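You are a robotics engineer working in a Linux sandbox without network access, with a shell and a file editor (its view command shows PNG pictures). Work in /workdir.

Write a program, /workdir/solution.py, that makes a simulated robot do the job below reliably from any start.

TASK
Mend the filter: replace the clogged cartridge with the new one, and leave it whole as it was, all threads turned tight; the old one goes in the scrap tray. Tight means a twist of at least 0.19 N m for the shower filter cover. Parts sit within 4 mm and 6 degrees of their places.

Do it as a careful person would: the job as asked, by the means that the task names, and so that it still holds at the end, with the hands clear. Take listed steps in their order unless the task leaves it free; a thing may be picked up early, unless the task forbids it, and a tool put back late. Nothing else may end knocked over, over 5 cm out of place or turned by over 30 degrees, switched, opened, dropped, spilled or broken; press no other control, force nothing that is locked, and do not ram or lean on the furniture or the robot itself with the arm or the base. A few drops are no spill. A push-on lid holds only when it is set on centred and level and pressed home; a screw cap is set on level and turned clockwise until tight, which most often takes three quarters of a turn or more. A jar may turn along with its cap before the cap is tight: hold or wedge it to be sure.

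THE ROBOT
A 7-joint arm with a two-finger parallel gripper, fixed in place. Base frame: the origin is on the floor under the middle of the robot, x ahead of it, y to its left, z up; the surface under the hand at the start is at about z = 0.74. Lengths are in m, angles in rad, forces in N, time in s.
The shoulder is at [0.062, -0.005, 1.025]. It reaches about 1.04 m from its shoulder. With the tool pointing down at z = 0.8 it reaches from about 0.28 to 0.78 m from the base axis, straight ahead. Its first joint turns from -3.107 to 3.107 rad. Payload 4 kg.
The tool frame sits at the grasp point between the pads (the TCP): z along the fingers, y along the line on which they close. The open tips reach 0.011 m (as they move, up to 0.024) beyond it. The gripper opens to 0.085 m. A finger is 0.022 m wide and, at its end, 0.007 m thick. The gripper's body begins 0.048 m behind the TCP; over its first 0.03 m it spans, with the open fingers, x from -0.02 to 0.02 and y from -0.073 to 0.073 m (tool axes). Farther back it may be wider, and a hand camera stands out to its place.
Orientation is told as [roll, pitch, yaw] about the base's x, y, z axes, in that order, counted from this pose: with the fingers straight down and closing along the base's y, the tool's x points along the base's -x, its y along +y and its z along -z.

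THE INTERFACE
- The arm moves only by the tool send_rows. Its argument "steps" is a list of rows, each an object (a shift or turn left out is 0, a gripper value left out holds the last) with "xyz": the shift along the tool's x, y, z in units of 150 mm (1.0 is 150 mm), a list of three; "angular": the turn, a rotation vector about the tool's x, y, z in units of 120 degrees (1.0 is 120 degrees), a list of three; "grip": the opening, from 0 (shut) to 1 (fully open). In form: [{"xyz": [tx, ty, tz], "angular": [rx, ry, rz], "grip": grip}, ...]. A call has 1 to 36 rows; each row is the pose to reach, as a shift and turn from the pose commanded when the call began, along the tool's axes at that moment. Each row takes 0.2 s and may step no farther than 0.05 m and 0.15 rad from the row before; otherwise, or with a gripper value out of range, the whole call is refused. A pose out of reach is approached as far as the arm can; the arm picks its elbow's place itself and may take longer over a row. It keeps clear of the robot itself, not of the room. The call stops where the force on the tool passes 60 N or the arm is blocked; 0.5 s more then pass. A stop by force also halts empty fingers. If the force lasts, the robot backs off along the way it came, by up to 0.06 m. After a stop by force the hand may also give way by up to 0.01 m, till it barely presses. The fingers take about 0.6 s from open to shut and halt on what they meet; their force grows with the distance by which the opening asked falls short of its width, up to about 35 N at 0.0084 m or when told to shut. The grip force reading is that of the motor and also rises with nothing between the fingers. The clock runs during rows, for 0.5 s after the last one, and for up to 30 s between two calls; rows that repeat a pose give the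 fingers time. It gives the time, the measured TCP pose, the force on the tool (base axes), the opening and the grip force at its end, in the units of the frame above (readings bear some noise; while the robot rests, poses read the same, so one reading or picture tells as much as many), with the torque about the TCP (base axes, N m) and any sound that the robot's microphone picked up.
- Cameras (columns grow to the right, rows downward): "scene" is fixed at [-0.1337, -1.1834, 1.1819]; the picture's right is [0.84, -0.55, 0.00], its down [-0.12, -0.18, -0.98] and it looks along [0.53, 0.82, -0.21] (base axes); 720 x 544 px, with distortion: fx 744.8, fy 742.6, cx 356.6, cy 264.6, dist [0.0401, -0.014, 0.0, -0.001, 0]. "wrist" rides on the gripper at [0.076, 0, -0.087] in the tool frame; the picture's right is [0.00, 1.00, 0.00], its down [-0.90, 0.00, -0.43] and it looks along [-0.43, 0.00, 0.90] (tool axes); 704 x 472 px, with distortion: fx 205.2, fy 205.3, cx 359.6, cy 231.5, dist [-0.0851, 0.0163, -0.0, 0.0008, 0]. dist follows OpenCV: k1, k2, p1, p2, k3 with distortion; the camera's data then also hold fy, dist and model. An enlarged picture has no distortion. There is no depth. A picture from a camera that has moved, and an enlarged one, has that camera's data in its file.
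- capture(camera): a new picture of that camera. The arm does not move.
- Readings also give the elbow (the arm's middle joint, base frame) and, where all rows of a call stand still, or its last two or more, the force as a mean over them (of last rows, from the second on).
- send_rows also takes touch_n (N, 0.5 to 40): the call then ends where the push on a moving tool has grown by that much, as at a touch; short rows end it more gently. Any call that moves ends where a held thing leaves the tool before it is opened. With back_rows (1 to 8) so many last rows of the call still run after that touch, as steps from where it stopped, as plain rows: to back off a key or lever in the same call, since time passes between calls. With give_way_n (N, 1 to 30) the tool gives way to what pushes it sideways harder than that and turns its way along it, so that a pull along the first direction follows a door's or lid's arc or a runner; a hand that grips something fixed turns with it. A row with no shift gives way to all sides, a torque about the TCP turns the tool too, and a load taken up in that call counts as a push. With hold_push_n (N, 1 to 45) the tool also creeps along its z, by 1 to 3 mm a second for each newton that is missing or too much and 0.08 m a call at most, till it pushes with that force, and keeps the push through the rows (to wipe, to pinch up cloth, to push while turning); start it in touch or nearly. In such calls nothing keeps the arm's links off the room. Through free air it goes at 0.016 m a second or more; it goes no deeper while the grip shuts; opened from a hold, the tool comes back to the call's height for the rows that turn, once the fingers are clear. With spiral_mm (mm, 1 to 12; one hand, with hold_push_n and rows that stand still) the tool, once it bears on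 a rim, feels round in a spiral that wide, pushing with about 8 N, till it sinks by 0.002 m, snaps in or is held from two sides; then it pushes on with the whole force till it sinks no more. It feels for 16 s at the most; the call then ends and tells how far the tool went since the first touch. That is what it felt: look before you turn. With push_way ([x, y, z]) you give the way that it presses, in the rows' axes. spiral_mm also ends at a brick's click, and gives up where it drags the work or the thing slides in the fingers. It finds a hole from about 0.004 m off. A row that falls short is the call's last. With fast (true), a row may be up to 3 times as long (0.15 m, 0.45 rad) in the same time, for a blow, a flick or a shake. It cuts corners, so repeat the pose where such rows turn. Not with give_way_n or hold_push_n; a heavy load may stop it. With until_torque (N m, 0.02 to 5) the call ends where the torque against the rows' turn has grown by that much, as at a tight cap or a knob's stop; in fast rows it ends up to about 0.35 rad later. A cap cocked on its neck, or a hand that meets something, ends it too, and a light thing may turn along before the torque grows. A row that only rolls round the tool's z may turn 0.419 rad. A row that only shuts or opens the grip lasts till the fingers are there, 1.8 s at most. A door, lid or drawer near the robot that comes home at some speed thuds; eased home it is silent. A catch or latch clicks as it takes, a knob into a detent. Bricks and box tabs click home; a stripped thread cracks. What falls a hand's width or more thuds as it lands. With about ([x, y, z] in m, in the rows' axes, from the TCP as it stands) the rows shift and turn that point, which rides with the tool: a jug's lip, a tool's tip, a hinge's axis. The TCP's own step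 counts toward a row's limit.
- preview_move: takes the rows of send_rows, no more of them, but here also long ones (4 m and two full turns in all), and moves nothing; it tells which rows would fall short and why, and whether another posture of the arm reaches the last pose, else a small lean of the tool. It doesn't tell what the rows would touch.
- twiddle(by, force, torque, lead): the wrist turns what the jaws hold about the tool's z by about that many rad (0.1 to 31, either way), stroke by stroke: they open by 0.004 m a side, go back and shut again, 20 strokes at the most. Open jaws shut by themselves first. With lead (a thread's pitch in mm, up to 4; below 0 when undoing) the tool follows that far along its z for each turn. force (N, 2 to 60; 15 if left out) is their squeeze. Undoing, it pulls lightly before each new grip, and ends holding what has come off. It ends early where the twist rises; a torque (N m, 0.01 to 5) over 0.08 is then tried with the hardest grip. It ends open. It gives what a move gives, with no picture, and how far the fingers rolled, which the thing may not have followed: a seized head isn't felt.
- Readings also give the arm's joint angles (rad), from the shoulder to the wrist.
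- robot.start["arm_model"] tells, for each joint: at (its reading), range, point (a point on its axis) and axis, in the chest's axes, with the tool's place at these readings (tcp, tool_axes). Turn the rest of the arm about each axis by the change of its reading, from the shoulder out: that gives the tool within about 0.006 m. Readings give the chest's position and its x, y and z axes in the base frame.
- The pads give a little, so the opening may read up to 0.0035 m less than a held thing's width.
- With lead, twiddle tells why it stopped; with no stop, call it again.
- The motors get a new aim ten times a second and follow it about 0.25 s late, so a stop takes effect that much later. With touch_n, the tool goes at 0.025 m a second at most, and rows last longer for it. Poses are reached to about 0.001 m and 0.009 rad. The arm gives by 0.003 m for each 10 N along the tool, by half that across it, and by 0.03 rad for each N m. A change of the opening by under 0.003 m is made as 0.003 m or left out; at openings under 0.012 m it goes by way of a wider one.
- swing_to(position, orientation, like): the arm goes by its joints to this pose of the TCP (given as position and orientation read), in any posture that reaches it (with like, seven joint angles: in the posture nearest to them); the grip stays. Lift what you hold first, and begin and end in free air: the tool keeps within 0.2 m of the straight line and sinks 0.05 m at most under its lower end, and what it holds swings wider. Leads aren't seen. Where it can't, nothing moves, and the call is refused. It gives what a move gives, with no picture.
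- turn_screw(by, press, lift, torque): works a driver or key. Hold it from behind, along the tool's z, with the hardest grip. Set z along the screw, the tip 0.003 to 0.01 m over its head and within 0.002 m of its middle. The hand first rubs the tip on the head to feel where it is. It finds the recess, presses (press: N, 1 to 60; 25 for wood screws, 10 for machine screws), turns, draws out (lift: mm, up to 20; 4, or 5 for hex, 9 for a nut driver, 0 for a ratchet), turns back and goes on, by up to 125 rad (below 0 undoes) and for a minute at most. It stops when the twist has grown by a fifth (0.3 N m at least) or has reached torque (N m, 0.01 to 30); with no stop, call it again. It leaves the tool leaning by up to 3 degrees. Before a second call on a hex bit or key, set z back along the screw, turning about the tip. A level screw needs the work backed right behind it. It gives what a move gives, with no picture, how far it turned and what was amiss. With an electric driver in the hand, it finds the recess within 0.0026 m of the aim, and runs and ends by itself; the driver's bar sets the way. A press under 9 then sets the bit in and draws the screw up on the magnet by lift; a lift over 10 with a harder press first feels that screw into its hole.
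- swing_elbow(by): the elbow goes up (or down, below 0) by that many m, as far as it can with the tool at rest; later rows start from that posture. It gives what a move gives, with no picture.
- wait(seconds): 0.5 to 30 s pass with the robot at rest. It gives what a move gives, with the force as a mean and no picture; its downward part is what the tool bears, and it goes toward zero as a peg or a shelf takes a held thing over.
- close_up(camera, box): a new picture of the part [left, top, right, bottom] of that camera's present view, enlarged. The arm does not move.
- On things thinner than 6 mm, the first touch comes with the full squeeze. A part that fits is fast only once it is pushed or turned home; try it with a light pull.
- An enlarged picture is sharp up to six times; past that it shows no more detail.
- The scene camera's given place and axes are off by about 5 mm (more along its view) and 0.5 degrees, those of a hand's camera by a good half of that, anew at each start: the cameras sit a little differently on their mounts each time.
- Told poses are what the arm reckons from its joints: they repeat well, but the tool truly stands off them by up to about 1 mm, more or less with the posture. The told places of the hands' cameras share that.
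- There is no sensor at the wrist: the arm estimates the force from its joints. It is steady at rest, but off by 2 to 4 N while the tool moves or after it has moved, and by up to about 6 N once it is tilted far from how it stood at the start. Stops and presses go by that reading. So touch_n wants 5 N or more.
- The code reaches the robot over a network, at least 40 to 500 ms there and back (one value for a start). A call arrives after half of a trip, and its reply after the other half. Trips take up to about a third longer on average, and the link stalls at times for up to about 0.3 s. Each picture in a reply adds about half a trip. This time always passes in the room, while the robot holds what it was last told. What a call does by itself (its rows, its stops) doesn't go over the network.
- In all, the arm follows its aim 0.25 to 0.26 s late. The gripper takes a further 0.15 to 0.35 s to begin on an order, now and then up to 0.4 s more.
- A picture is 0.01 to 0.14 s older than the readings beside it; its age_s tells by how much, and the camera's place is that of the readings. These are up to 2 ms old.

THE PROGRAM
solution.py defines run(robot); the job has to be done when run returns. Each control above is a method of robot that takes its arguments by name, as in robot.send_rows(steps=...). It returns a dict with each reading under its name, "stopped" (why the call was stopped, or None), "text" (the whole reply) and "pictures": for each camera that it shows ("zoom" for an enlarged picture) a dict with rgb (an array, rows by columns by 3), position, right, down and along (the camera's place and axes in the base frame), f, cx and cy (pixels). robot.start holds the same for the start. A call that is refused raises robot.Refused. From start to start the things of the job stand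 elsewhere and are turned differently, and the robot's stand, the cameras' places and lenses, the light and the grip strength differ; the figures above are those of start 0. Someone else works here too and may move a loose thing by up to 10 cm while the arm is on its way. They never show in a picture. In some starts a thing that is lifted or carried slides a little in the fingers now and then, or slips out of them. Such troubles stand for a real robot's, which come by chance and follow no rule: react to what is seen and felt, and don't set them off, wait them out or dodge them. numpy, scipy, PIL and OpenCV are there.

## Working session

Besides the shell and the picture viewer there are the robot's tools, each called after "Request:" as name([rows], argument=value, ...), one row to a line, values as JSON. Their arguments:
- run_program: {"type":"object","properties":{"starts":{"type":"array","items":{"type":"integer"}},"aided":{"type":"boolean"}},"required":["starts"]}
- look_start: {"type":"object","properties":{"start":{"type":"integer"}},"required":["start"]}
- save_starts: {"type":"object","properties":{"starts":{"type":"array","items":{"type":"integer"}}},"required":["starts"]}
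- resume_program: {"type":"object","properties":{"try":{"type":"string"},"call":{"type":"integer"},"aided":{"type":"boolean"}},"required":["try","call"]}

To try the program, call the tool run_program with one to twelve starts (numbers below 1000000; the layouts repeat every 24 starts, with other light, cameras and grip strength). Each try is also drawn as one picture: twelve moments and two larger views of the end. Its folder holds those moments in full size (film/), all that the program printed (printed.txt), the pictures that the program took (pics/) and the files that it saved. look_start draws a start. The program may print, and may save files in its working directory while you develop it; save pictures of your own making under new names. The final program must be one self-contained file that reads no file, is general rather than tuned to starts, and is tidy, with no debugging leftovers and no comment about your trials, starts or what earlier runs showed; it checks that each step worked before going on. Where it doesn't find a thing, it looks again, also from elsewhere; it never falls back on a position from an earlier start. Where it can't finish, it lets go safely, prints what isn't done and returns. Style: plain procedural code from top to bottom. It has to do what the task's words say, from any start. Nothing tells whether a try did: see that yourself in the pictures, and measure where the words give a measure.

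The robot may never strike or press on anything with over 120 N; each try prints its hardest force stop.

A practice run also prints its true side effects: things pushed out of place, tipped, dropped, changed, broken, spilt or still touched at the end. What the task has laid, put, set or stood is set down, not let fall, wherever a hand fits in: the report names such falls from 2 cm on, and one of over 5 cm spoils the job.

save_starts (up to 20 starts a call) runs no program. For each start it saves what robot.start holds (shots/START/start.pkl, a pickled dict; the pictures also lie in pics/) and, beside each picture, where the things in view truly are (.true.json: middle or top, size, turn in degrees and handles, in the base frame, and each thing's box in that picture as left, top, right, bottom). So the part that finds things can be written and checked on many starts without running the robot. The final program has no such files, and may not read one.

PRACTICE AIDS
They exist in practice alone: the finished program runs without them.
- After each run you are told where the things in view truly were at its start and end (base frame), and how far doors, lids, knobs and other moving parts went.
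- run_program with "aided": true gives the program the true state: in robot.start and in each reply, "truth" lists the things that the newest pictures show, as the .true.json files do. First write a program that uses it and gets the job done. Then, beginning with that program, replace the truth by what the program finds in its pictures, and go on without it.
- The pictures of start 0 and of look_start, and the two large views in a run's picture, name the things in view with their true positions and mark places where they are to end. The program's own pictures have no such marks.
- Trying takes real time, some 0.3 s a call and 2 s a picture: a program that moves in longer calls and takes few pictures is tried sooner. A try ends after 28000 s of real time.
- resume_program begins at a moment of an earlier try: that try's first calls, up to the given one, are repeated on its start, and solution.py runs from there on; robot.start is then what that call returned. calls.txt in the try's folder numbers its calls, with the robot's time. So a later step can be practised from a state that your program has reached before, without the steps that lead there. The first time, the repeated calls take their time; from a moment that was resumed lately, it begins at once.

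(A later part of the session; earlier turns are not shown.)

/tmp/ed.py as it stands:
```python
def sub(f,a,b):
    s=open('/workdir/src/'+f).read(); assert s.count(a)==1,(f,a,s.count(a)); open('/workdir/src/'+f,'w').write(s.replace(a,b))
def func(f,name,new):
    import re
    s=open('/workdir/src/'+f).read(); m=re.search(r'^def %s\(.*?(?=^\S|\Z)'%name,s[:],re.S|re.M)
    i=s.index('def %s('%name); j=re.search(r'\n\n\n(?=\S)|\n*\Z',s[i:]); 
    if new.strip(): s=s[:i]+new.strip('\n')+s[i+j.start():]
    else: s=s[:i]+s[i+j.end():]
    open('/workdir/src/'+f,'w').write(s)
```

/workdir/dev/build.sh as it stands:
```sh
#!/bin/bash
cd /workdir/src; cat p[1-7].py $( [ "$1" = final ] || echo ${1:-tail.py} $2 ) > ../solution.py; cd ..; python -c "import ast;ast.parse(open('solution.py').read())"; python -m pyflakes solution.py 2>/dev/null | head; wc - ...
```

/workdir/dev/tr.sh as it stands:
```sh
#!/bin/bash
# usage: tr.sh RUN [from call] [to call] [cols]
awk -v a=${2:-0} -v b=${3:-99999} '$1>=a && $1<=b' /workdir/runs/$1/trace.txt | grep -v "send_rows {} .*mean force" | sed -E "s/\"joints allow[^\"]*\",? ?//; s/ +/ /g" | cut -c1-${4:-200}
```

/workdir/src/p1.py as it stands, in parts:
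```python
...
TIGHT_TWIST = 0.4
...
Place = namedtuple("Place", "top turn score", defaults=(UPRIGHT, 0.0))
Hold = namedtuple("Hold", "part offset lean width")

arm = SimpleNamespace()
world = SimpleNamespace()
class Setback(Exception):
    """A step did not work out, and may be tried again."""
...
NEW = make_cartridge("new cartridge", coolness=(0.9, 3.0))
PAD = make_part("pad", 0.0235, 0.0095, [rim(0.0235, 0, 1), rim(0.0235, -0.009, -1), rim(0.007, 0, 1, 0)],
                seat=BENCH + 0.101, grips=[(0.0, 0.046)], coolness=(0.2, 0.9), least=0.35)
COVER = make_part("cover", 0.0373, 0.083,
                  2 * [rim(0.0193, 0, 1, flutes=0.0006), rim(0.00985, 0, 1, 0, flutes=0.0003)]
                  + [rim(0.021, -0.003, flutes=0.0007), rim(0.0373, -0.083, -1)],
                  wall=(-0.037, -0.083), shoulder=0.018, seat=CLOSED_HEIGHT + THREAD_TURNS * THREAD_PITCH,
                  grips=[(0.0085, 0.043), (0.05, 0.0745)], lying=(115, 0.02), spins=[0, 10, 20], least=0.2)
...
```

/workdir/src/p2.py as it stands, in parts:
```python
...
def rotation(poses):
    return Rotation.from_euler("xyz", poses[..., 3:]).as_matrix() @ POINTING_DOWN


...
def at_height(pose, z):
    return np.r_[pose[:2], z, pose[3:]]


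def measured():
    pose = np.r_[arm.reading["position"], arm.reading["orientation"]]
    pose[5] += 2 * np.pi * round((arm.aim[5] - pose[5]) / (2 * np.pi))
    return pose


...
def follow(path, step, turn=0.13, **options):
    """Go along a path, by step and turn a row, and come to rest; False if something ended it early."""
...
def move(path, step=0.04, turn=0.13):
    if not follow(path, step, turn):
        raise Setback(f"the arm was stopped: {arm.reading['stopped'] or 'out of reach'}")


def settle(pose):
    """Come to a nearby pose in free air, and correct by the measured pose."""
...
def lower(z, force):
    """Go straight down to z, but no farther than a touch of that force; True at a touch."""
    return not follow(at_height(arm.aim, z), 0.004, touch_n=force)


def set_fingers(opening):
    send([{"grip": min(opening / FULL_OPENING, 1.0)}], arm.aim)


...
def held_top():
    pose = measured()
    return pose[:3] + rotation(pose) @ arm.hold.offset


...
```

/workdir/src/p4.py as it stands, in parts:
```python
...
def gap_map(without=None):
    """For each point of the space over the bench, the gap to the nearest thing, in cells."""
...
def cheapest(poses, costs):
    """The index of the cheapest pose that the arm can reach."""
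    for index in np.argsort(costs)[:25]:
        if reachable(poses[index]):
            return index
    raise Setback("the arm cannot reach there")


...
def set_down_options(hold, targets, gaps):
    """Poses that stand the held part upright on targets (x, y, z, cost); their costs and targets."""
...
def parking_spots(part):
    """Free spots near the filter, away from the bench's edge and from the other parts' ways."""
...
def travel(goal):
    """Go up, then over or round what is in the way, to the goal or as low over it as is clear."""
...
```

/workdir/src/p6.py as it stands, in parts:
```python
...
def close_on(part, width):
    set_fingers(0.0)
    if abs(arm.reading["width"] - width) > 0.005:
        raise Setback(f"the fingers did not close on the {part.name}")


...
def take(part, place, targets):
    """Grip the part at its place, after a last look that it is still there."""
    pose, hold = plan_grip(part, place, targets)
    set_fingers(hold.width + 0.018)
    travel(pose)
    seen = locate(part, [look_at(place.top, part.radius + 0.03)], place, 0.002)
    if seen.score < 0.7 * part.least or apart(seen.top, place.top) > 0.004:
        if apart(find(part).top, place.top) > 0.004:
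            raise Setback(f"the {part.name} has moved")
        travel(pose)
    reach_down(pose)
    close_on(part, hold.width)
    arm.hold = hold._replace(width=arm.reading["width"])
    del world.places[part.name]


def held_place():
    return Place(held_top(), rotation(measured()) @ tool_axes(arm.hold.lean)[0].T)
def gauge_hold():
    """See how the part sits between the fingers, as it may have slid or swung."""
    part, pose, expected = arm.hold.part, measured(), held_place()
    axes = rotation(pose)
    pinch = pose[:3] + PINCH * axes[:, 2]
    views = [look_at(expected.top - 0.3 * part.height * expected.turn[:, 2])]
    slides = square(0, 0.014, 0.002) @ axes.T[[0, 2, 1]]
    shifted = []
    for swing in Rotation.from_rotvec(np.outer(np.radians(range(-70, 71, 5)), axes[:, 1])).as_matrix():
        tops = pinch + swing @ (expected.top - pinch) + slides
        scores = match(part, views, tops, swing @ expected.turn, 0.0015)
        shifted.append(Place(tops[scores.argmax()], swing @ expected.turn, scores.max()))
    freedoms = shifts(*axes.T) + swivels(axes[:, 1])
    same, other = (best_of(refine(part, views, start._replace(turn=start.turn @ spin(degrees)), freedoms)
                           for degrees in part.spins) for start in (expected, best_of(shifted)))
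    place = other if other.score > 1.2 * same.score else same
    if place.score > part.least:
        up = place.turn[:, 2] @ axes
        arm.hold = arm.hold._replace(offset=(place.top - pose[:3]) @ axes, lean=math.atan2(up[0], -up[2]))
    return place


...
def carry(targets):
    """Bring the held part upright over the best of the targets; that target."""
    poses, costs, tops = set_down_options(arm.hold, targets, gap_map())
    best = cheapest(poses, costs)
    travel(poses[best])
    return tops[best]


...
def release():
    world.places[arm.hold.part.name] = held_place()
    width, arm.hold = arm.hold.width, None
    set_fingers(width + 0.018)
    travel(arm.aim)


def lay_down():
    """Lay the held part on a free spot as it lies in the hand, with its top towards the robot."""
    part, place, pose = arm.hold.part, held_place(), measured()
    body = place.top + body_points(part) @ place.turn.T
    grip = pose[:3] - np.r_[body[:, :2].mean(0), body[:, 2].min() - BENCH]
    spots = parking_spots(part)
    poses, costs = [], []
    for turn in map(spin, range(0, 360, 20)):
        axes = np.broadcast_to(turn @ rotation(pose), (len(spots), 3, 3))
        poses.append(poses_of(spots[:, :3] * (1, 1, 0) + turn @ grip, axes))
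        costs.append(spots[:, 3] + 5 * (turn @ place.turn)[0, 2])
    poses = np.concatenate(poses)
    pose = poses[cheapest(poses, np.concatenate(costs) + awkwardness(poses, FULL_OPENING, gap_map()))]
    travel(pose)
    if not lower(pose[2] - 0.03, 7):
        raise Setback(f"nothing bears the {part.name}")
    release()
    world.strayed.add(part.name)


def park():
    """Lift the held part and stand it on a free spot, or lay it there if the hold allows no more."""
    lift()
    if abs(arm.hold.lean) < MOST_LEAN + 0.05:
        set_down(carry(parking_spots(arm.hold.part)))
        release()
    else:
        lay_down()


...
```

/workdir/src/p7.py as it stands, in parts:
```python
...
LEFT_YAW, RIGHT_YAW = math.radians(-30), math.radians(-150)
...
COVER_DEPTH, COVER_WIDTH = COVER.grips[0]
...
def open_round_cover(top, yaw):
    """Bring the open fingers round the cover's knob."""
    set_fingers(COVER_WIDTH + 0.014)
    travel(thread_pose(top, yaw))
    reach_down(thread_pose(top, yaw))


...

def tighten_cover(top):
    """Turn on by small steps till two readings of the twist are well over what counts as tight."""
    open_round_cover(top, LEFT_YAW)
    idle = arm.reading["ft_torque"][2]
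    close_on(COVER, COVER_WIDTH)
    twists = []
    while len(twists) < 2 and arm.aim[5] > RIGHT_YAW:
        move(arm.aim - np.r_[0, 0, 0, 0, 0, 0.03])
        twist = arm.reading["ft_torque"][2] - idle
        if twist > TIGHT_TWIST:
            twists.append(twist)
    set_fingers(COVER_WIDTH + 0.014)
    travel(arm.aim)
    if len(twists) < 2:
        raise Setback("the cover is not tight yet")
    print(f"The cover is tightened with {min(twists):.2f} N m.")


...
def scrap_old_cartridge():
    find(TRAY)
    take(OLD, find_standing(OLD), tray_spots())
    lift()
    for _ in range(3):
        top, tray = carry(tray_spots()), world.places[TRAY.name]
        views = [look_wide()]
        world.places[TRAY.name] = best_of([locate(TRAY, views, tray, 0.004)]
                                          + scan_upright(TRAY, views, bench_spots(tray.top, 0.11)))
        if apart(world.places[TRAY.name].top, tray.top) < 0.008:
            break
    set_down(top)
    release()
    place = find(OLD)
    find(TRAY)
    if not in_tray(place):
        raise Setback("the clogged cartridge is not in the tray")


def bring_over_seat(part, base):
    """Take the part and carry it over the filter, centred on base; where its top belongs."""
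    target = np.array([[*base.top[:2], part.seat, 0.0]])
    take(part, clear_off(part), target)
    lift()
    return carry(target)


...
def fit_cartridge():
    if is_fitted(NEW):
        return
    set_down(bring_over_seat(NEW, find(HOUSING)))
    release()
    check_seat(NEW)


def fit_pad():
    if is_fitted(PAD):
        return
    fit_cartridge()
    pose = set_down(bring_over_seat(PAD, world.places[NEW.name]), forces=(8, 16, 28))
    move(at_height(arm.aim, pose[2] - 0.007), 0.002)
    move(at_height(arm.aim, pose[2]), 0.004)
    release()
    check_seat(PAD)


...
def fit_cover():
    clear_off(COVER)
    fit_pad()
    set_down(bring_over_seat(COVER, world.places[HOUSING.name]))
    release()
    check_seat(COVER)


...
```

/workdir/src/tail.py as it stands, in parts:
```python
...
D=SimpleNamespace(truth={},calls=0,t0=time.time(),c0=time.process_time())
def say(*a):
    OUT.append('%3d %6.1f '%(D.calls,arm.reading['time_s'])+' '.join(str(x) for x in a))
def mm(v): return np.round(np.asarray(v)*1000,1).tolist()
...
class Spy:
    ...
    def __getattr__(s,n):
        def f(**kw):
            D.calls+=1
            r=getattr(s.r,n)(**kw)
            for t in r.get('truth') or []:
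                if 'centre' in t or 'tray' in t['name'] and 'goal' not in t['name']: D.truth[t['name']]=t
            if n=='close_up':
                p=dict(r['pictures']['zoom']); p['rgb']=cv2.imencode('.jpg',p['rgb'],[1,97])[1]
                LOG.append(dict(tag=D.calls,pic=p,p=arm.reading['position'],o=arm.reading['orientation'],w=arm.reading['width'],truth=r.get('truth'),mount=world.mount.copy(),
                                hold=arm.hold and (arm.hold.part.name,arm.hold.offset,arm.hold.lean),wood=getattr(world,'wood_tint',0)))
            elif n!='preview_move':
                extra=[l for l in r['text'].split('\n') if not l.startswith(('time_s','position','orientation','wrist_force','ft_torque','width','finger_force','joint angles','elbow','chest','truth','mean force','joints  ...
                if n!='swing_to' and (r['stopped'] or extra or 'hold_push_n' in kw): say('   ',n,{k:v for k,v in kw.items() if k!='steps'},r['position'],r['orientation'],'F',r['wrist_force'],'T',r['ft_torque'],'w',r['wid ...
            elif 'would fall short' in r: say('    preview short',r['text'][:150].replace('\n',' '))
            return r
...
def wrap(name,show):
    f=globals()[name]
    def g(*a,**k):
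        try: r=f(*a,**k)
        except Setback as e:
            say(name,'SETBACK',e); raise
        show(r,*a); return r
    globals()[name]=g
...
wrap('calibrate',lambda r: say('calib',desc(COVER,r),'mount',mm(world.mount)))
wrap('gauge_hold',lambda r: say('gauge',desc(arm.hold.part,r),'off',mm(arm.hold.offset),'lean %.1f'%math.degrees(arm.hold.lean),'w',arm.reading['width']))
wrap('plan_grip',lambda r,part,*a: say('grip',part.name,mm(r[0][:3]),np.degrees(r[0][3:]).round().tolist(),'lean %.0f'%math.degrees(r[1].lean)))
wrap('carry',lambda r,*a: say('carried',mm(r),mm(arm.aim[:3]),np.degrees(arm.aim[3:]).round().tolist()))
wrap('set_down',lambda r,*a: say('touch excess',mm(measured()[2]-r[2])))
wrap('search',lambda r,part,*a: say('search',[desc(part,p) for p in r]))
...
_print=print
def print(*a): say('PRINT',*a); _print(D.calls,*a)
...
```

```bash
cd /workdir && cat > /tmp/e.py <<'EOF'
exec(open('/tmp/ed.py').read())
sub('p1.py','Hold = namedtuple("Hold", "part offset lean width")','Hold = namedtuple("Hold", "part offset lean width bias", defaults=(0.0,))')
sub('p6.py','''    del world.places[part.name]
''','''    del world.places[part.name]
    bias = (gauge_hold().top - place.top) @ rotation(pose)[:, 0]
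    arm.hold = arm.hold._replace(bias=np.clip(bias, -0.002, 0.002))
''')
sub('p6.py','''        arm.hold = arm.hold._replace(offset=(place.top - pose[:3]) @ axes, lean=math.atan2(up[0], -up[2]))
''','''        offset = (place.top - pose[:3]) @ axes - (arm.hold.bias, 0, 0)
        arm.hold = arm.hold._replace(offset=offset, lean=math.atan2(up[0], -up[2]))
''')
func('p6.py','set_down','''
def lower_upright(top, yaw, force):
    """Line the held part up over its target and lower it till it bears; True if it got there."""
    gauge_hold()
    pose = np.r_[0, 0, 0, 0, arm.hold.lean, yaw]
    pose[:3] = top - rotation(pose) @ arm.hold.offset
    settle(at_height(pose, max(arm.aim[2], pose[2] + 0.012)))
    if arm.aim[2] > pose[2] + 0.045 and not lower(pose[2] + 0.036, force):
        settle(at_height(pose, pose[2] + 0.036))
    if not lower(pose[2] - 0.006 - force / 1500, force):
        raise Setback(f"nothing bears the {arm.hold.part.name}")
    return measured()[2] < pose[2] + 0.004


def set_down(top):
    if not lower_upright(top, arm.aim[5], 8):
        world.blocked_spots.append(top)
        raise Setback(f"something is in the way of the {arm.hold.part.name}")
    release()


def put_in_seat(top):
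    """Lower the held part into its seat. Where it catches, try again a little turned and aside."""
    yaw = arm.aim[5]
    for x, y, turn, force in ((0, 0, 0, 8), (0, 0, 8, 8), (1, 1, -8, 12), (-1, -1, 4, 12), (1, -1, -4, 12),
                              (-1, 1, 12, 12), (0, 0, -12, 24)):
        if lower_upright(top + 0.0008 * np.array([x, y, 0]), yaw + math.radians(turn), force):
            return
        move(at_height(arm.aim, measured()[2] + 0.012), 0.004)
    raise Setback(f"the {arm.hold.part.name} does not go into its seat")
''')
sub('p6.py','''        set_down(carry(parking_spots(arm.hold.part)))
        release()
''','''        set_down(carry(parking_spots(arm.hold.part)))
''')
sub('p6.py','lower(pose[2] - 0.03, 7)','lower(pose[2] - 0.03, 8)')
sub('p7.py','''    set_down(top)
    release()
''','''    set_down(top)
''')
sub('p7.py','set_down(bring_over_seat(NEW','put_in_seat(bring_over_seat(NEW')
sub('p7.py','set_down(bring_over_seat(COVER','put_in_seat(bring_over_seat(COVER')
sub('p7.py','''    pose = set_down(bring_over_seat(PAD, world.places[NEW.name]), forces=(8, 16, 28))
    move(at_height(arm.aim, pose[2] - 0.007), 0.002)
    move(at_height(arm.aim, pose[2]), 0.004)
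''','''    put_in_seat(bring_over_seat(PAD, world.places[NEW.name]))
    pose = at_height(arm.aim, measured()[2] + PAD.seat - held_top()[2])
    move(at_height(pose, pose[2] - 0.007), 0.002)
    move(pose, 0.004)
''')
func('p7.py','tighten_cover','''
def tighten_cover(top):
    """Turn on by small steps till two readings of the twist are well over what counts as tight."""
    open_round_cover(top, LEFT_YAW)
    idle = arm.reading["ft_torque"][2]
    close_on(COVER, COVER_WIDTH)
    twists = [0.0, 0.0]
    while twists[-2] < 1.25 * TIGHT_TWIST and arm.aim[5] > RIGHT_YAW:
        move(arm.aim - np.r_[0, 0, 0, 0, 0, 0.03])
        twists = sorted(twists + [arm.reading["ft_torque"][2] - idle])
    set_fingers(COVER_WIDTH + 0.014)
    travel(arm.aim)
    if twists[-2] < TIGHT_TWIST:
        raise Setback("the cover is not tight yet")
    print(f"The cover is tightened with {twists[-2]:.2f} N m.")
''')
sub('tail.py',"wrap('set_down',lambda r,*a: say('touch excess',mm(measured()[2]-r[2])))","wrap('lower_upright',lambda r,top,*a: say('touch',r,'excess',mm(held_top()-top)))")
sub('tail.py',"'lean %.1f'%math.degrees(arm.hold.lean),","'lean %.1f'%math.degrees(arm.hold.lean),'bias',mm(arm.hold.bias),")
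sub('tail.py',"str(extra)[:260])","str(extra).replace('the force on the tool changed by as much as was asked; the commanded pose now lies on the row','').replace('s line, as far along as the tool got','')[:200])")
EOF
python /tmp/e.py; dev/build.sh; for r in runs/027*; do echo $r; grep -E "until_torque|tightened" $r/trace.txt | cut -c1-170; done
```

```text
1313 solution.py
runs/027_start49
425  792.2     send_rows {'until_torque': 0.4} [0.6163, 0.0499, 0.8714] [0.0, -0.002, -0.682] F [0.0, -1.1, 1.0] T [-0.03, 0.02, -0.03] w 0.0441 ['stopped in row 4: the t
447  825.2 PRINT The cover is tightened with 0.61 N m.
runs/027_start51
416  747.6     send_rows {'until_torque': 0.4} [0.7149, -0.0501, 0.8724] [0.0, 0.007, -2.585] F [0.5, 1.2, 0.3] T [0.07, -0.02, -0.02] w 0.0435 ['stopped in row 16: the t
439  784.6 PRINT The cover is tightened with 0.44 N m.
runs/027_start53
479  879.9     send_rows {'until_torque': 0.4} [0.6157, 0.0503, 0.8718] [-0.002, -0.007, -0.789] F [-0.9, -0.5, -0.6] T [-0.11, -0.22, -0.04] w 0.0428 ['stopped in row 6:
500  913.7 PRINT The cover is tightened with 0.43 N m.
runs/027_start56
542  949.4     send_rows {'until_torque': 0.4} [0.7161, 0.0479, 0.8724] [-0.002, 0.0, -0.66] F [-1.1, 0.4, 0.0] T [-0.01, -0.2, 0.26] w 0.0437 ['stopped in row 3: the tor
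563  983.5 PRINT The cover is tightened with 0.66 N m.
runs/027_start58
449  676.3     send_rows {'until_torque': 0.4} [0.665, -0.101, 0.8769] [-0.002, -0.002, -1.911] F [0.4, 0.1, -0.9] T [-0.07, -0.26, 0.04] w 0.0437 ['stopped in row 12: th
497  796.7     send_rows {'until_torque': 0.4} [0.6646, -0.0999, 0.8716] [-0.002, 0.007, -1.32] F [1.1, 1.8, -0.4] T [-0.22, -0.23, 0.09] w 0.0424 ['stopped in row 14: th
516  823.5 PRINT The cover is tightened with 0.58 N m.
runs/027_start62
422  739.9     send_rows {'until_torque': 0.4} [0.7158, -0.0486, 0.8728] [0.007, 0.003, -2.485] F [0.8, -1.1, 0.7] T [0.18, 0.04, -0.09] w 0.0437 ['stopped in row 15: the
450  782.5 PRINT The cover is tightened with 0.51 N m.
```

```bash
cd /workdir && cat > src/x_drop.py <<'EOF'
_carry=carry; DROPS={}; RNG=None
def carry(targets):
    global RNG
    if RNG is None: RNG=np.random.default_rng(int(abs(world.mount[0])*1e7))
    key=(arm.hold.part.name,D.step)
    if key not in DROPS:
        DROPS[key]=1
        if RNG.random()<PROB.get(arm.hold.part.name,0.5):
            poses, costs, tops = set_down_options(arm.hold, targets, gap_map())
            goal=poses[cheapest(poses, costs)]; f=RNG.uniform(0.15,0.9)
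            travel(arm.aim+(goal-arm.aim)*f)
            tilt=RNG.choice([-1,1])*RNG.uniform(0,0.6)
            follow(arm.aim+np.r_[0,0,0.012*abs(tilt),0,tilt,0],0.02)
            say('DROP',key,'f %.2f tilt %.0f'%(f,math.degrees(tilt)),mm(held_top())); _print(OUT[-1])
            set_fingers(arm.hold.width+0.018); set_fingers(0.02)
    return _carry(targets)
PROB={'pad':0.4,'clogged cartridge':1,'new cartridge':0.8,'cover':0.5}
_at2=attempt
def attempt(name,step):
    D.step=name; return _at2(name,step)
EOF
dev/build.sh tail.py x_drop.py
```

```text
1333 solution.py
```

Request:
run_program(starts=[54,55,57,59], aided=true)

```text
start 54: the program ran to its end; ended at 462 s after 202 calls; force stops 0; side effects: none; picture: runs/031_start54/film.png
truly, at the start (base frame, m): new cartridge middle [0.63, -0.12, 0.773], turned 95.0 degrees; shower filter cover middle [0.665, 0.05, 0.827], turned -90.0 degrees; scrap tray top [0.67, 0.37, 0.744], turned -90.0 degrees; shower filter housing middle [0.665, 0.05, 0.772], turned -90.0 degrees
truly, at the end (base frame, m): new cartridge middle [0.63, -0.12, 0.773], turned 95.0 degrees; sediment pad middle [0.665, 0.05, 0.836], turned -86.0 degrees; shower filter cover middle [0.544, 0.31, 0.778], turned 132.0 degrees; clogged cartridge middle [0.665, 0.05, 0.805], turned -86.0 degrees; scrap tray top [0.674, 0.401, 0.744], turned -104.0 degrees; shower filter housing middle [0.665, 0.05, 0.772], turned -86.0 degrees; leaflet middle [0.815, -0.225, 0.873], turned -90.0 degrees
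118  284.5 DROP ('cover', 'set the cover aside') f 0.27 tilt 11 [645.4, 87.1, 937.0]
120 Trying to set the cover aside: the cover slipped out of the fingers.
139 Trying to set the cover aside: the arm was stopped: out of reach.
164 Trying to set the cover aside: the cover has moved.
176 Trying to set the cover aside: the arm was stopped: out of reach.
188 Trying to set the cover aside: the arm was stopped: out of reach.
200 Trying to set the cover aside: the arm was stopped: out of reach.
202 Not done: set the cover aside, set the pad aside, put the clogged cartridge in the tray, fit the new cartridge, fit the pad, set the cover on, screw the cover tight, move the hand clear.
202  461.3 end real 332 cpu 51

start 55: the program ran to its end; ended at 506 s after 280 calls; force stops 0; side effects: none; picture: runs/031_start55/film.png
truly, at the start (base frame, m): new cartridge middle [0.596, -0.091, 0.773], turned -49.0 degrees; shower filter cover middle [0.715, -0.05, 0.827], turned -90.0 degrees; scrap tray top [0.72, 0.27, 0.744], turned -90.0 degrees; shower filter housing middle [0.715, -0.05, 0.772], turned -90.0 degrees; scrap tray middle [0.72, 0.27, 0.755], turned -90.0 degrees
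truly, at the end (base frame, m): new cartridge middle [0.596, -0.091, 0.773], turned -49.0 degrees; sediment pad middle [0.715, -0.05, 0.836], turned -87.0 degrees; shower filter cover middle [0.67, -0.415, 0.778], turned 89.0 degrees; clogged cartridge middle [0.715, -0.05, 0.805], turned -87.0 degrees; scrap tray top [0.72, 0.27, 0.744], turned -90.0 degrees; scrap tray middle [0.72, 0.27, 0.755], turned -90.0 degrees; forked post middle [0.81, 0.555, 0.784], turned -50.0 degrees; short divider middle [0.755, 0.555, 0.765], turned -90.0 degrees; short divider middle [0.705, 0.555, 0.765], turned -90.0 degrees; bamboo framed mirror middle [0.87, 0.615, 0.803], turned -90.0 degrees; slotted parts holder middle [0.735, 0.615, 0.753], turned -90.0 degrees; long divider middle [0.65, 0.615, 0.765], turned -90.0 degrees; forked post middle [0.81, 0.675, 0.784], turned -90.0 degrees; shower filter housing middle [0.715, -0.05, 0.772], turned -87.0 degrees; short divider middle [0.755, 0.675, 0.765], turned -90.0 degrees; short divider middle [0.705, 0.675, 0.765], turned -90.0 degrees
119  248.5 DROP ('cover', 'set the cover aside') f 0.78 tilt -9 [668.3, -156.4, 920.4]
121 Trying to set the cover aside: the cover slipped out of the fingers.
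174 Trying to set the cover aside: the cover has moved.
203 Trying to set the cover aside: the fingers did not close on the cover.
224 Trying to set the cover aside: the fingers did not close on the cover.
249 Trying to set the cover aside: the cover has moved.
277 Trying to set the cover aside: the fingers did not close on the cover.
280 Not done: set the cover aside, set the pad aside, put the clogged cartridge in the tray, fit the new cartridge, fit the pad, set the cover on, screw the cover tight, move the hand clear.
280  505.5 end real 416 cpu 98

start 57: the program ran to its end; ended at 535 s after 303 calls; force stops 0; side effects: none; picture: runs/031_start57/film.png
truly, at the start (base frame, m): new cartridge middle [0.507, -0.023, 0.773], turned -145.0 degrees; shower filter cover middle [0.615, 0.05, 0.827], turned -90.0 degrees; scrap tray top [0.62, 0.37, 0.744], turned -90.0 degrees; leaflet middle [0.776, -0.238, 0.873], turned -89.0 degrees; shower filter housing middle [0.615, 0.05, 0.772], turned -90.0 degrees
truly, at the end (base frame, m): new cartridge middle [0.507, -0.023, 0.773], turned -145.0 degrees; sediment pad middle [0.615, 0.05, 0.836], turned -86.0 degrees; shower filter cover middle [0.684, 0.286, 0.781], turned 73.0 degrees; clogged cartridge middle [0.615, 0.05, 0.805], turned -86.0 degrees; scrap tray top [0.61, 0.395, 0.744], turned -85.0 degrees; scrap tray middle [0.61, 0.395, 0.755], turned -85.0 degrees; shower filter housing middle [0.615, 0.05, 0.772], turned -86.0 degrees; short divider middle [0.605, 0.655, 0.765], turned -90.0 degrees; short divider middle [0.655, 0.655, 0.765], turned -90.0 degrees; forked post middle [0.71, 0.655, 0.784], turned -50.0 degrees; long divider middle [0.55, 0.715, 0.765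], turned -90.0 degrees; slotted parts holder middle [0.635, 0.715, 0.753], turned -90.0 degrees; long divider middle [0.5, 0.715, 0.765], turned -90.0 degrees; bamboo framed mirror middle [0.77, 0.715, 0.803], turned -90.0 degrees
117  252.2 DROP ('cover', 'set the cover aside') f 0.41 tilt 34 [658.9, 96.0, 943.0]
119 Trying to set the cover aside: the cover slipped out of the fingers.
145 Trying to set the cover aside: the arm was stopped: out of reach.
215 Trying to set the cover aside: the arm was stopped: stopped in row 6: the arm was blocked (hand on something outside); the commanded pose is now the measured one.
247 Trying to set the cover aside: the cover has moved.
275 Trying to set the cover aside: the open fingers met something.
301 Trying to set the cover aside: the cover has moved.
303 Not done: set the cover aside, set the pad aside, put the clogged cartridge in the tray, fit the new cartridge, fit the pad, set the cover on, screw the cover tight, move the hand clear.
303  534.6 end real 454 cpu 122

start 59: the program ran to its end; ended at 914 s after 446 calls; force stops 0; side effects: none; picture: runs/031_start59/film.png
truly, at the start (base frame, m): new cartridge middle [0.607, -0.181, 0.773], turned -103.0 degrees; shower filter cover middle [0.715, 0.05, 0.827], turned -90.0 degrees; scrap tray top [0.72, 0.37, 0.744], turned -90.0 degrees; leaflet middle [0.818, -0.233, 0.873], turned -87.0 degrees
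truly, at the end (base frame, m): new cartridge middle [0.613, -0.19, 0.773], turned -103.0 degrees; sediment pad middle [0.675, -0.046, 0.745], turned 130.0 degrees; shower filter cover middle [0.639, 0.185, 0.782], turned 119.0 degrees; clogged cartridge middle [0.725, 0.177, 0.773], turned -103.0 degrees; shower filter housing middle [0.715, 0.05, 0.772], turned -90.0 degrees; leaflet middle [0.818, -0.233, 0.873], turned -87.0 degrees; scrap tray middle [0.72, 0.37, 0.755], turned -90.0 degrees
118  291.3 DROP ('cover', 'set the cover aside') f 0.76 tilt -20 [657.9, 150.6, 921.9]
120 Trying to set the cover aside: the cover slipped out of the fingers.
258  585.2 DROP ('pad', 'set the pad aside') f 0.55 tilt -18 [664.6, -3.4, 849.4]
260 Trying to set the pad aside: the pad slipped out of the fingers.
306  663.2 DROP ('clogged cartridge', 'put the clogged cartridge in the tray') f 0.34 tilt 4 [712.4, 154.5, 895.1]
308 Trying to put the clogged cartridge in the tray: the clogged cartridge slipped out of the fingers.
337 Trying to put the clogged cartridge in the tray: the fingers did not close on the clogged cartridge.
364 Trying to put the clogged cartridge in the tray: the fingers did not close on the clogged cartridge.
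391 Trying to put the clogged cartridge in the tray: the fingers did not close on the clogged cartridge.
417 Trying to put the clogged cartridge in the tray: the fingers did not close on the clogged cartridge.
443 Trying to put the clogged cartridge in the tray: the fingers did not close on the clogged cartridge.
446 Not done: put the clogged cartridge in the tray, fit the new cartridge, fit the pad, set the cover on, screw the cover tight, move the hand clear.
446  913.4 end real 671 cpu 123
```

```bash
cd /workdir && for s in 54 55; do echo == $s; dev/tr.sh 031_start$s 117 230 330 | grep -v "preview short"; done
```

```text
== 54
118 284.5 DROP ('cover', 'set the cover aside') f 0.27 tilt 11 [645.4, 87.1, 937.0]
120 287.8 PRINT Trying to set the cover aside: the cover slipped out of the fingers.
130 305.1 search ['cover [749.5, -4.3, 760.0] tilt 115.0 sc 0.32 err [204.2, -352.4, -0.3] true tilt 116', 'cover [774.7, -4.6, 760.0] tilt 115.0 sc 0.27 err [230.5, -352.7, -0.3] true tilt 116', 'cover [798.0, -4.6, 760.0] tilt 115.0 sc 0.26 err [253.8, -352.7, -0.3] true tilt 116']
136 322.4 fit cover [767.7, -10.6, 754.9] tilt 107.5 sc 0.25 err [223.6, -360.6, -10.5] true tilt 116
137 322.4 grip cover [767.6, -52.3, 781.4] [0.0, -28.0, -90.0] lean 80
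139 328.2 send_rows {} [0.7648, -0.0514, 0.9483] [0.0, -0.471, -1.55] F [-0.3, 1.3, 0.4] T [-0.17, 0.06, 0.22] w 0.0851 ['out of reach, approached as far as the arm can: row 10 (row 10: joint 4 at its end (1 is at the shoulder); short by 0.005 m and 0.017 rad)']
139 331.6 PRINT Trying to set the cover aside: the arm was stopped: out of reach.
152 357.3 fit cover [774.2, -8.8, 756.5] tilt 111.5 sc 0.29 err [230.1, -357.9, -6.1] true tilt 116
153 357.3 grip cover [770.7, -50.8, 786.5] [15.0, -21.0, -90.0] lean 90
164 381.0 fit cover [780.3, -7.1, 756.6] tilt 116.1 sc 0.28 err [236.5, -354.8, -2.9] true tilt 116
164 381.0 PRINT Trying to set the cover aside: the cover has moved.
176 404.7 send_rows {} [0.7733, -0.0067, 0.9542] [0.005, -0.26, -1.36] F [1.1, 2.3, 0.2] T [-0.41, 0.26, 0.08] w 0.0851 ['out of reach, approached as far as the arm can: row 10 (row 10: joint 4 at its end (1 is at the shoulder); short by 0.009 m and 0.052 rad)']
176 408.1 PRINT Trying to set the cover aside: the arm was stopped: out of reach.
188 429.8 send_rows {} [0.7729, -0.007, 0.9539] [0.007, -0.248, -1.365] F [-0.4, 2.1, -0.2] T [-0.36, -0.05, 0.13] w 0.0851 ['out of reach, approached as far as the arm can: row 10 (row 10: joint 4 at its end (1 is at the shoulder); short by 0.009 m and 0.052 rad)']
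188 433.2 PRINT Trying to set the cover aside: the arm was stopped: out of reach.
200 455.2 send_rows {} [0.7728, -0.0058, 0.9548] [0.005, -0.255, -1.354] F [-0.1, 1.6, 0.8] T [-0.24, -0.05, 0.2] w 0.0851 ['out of reach, approached as far as the arm can: row 10 (row 10: joint 4 at its end (1 is at the shoulder); short by 0.009 m and 0.052 rad)']
200 458.7 PRINT Trying to set the cover aside: the arm was stopped: out of reach.
202 461.3 PRINT Not done: set the cover aside, set the pad aside, put the clogged cartridge in the tray, fit the new cartridge, fit the pad, set the cover on, screw the cover tight, move the hand clear.
202 461.3 end real 332 cpu 51
== 55
119 248.5 DROP ('cover', 'set the cover aside') f 0.78 tilt -9 [668.3, -156.4, 920.4]
121 251.0 PRINT Trying to set the cover aside: the cover slipped out of the fingers.
131 264.5 search ['cover [703.0, -47.1, 902.0] tilt 15.0 sc 0.19 err [25.2, 360.4, 83.4] true tilt 116', 'cover [704.2, -46.5, 893.0] tilt 15.1 sc 0.19 err [32.6, 357.7, 74.5] true tilt 116', 'cover [704.1, -50.1, 875.0] tilt 15.0 sc 0.17 err [33.9, 354.0, 56.4] true tilt 116']
137 276.5 fit None
143 284.1 fit None
149 291.8 fit None
157 303.1 search ['cover [789.6, 304.1, 760.0] tilt 115.0 sc 0.46 err [157.7, 719.4, -0.2] true tilt 116', 'cover [789.6, 293.4, 760.0] tilt 115.0 sc 0.45 err [157.7, 708.1, -0.3] true tilt 116', 'cover [789.5, 233.2, 760.0] tilt 115.0 sc 0.44 err [157.6, 648.5, -0.3] true tilt 116']
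163 339.4 fit cover [794.8, 292.6, 766.7] tilt 93.8 sc 0.23 err [166.6, 709.8, -8.5] true tilt 116
165 339.4 grip cover [835.6, 294.8, 779.4] [0.0, 44.0, -177.0] lean -50
174 351.4 fit cover [796.1, 274.6, 769.3] tilt 92.6 sc 0.23 err [168.0, 691.8, -6.8] true tilt 116
174 351.4 PRINT Trying to set the cover aside: the cover has moved.
186 368.7 fit cover [795.1, 284.6, 772.2] tilt 92.5 sc 0.25 err [167.1, 701.0, -4.0] true tilt 116
189 368.7 grip cover [837.1, 286.0, 784.7] [0.0, 37.0, -178.0] lean -55
198 379.5 fit cover [795.1, 284.6, 771.7] tilt 92.8 sc 0.24 err [167.0, 701.2, -4.3] true tilt 116
203 391.8 PRINT Trying to set the cover aside: the fingers did not close on the cover.
216 411.1 fit cover [794.4, 288.5, 770.7] tilt 92.9 sc 0.24 err [166.3, 705.2, -5.2] true tilt 116
218 411.1 grip cover [834.6, 290.2, 781.9] [0.0, 48.0, -178.0] lean -45
224 425.3 PRINT Trying to set the cover aside: the fingers did not close on the cover.
```

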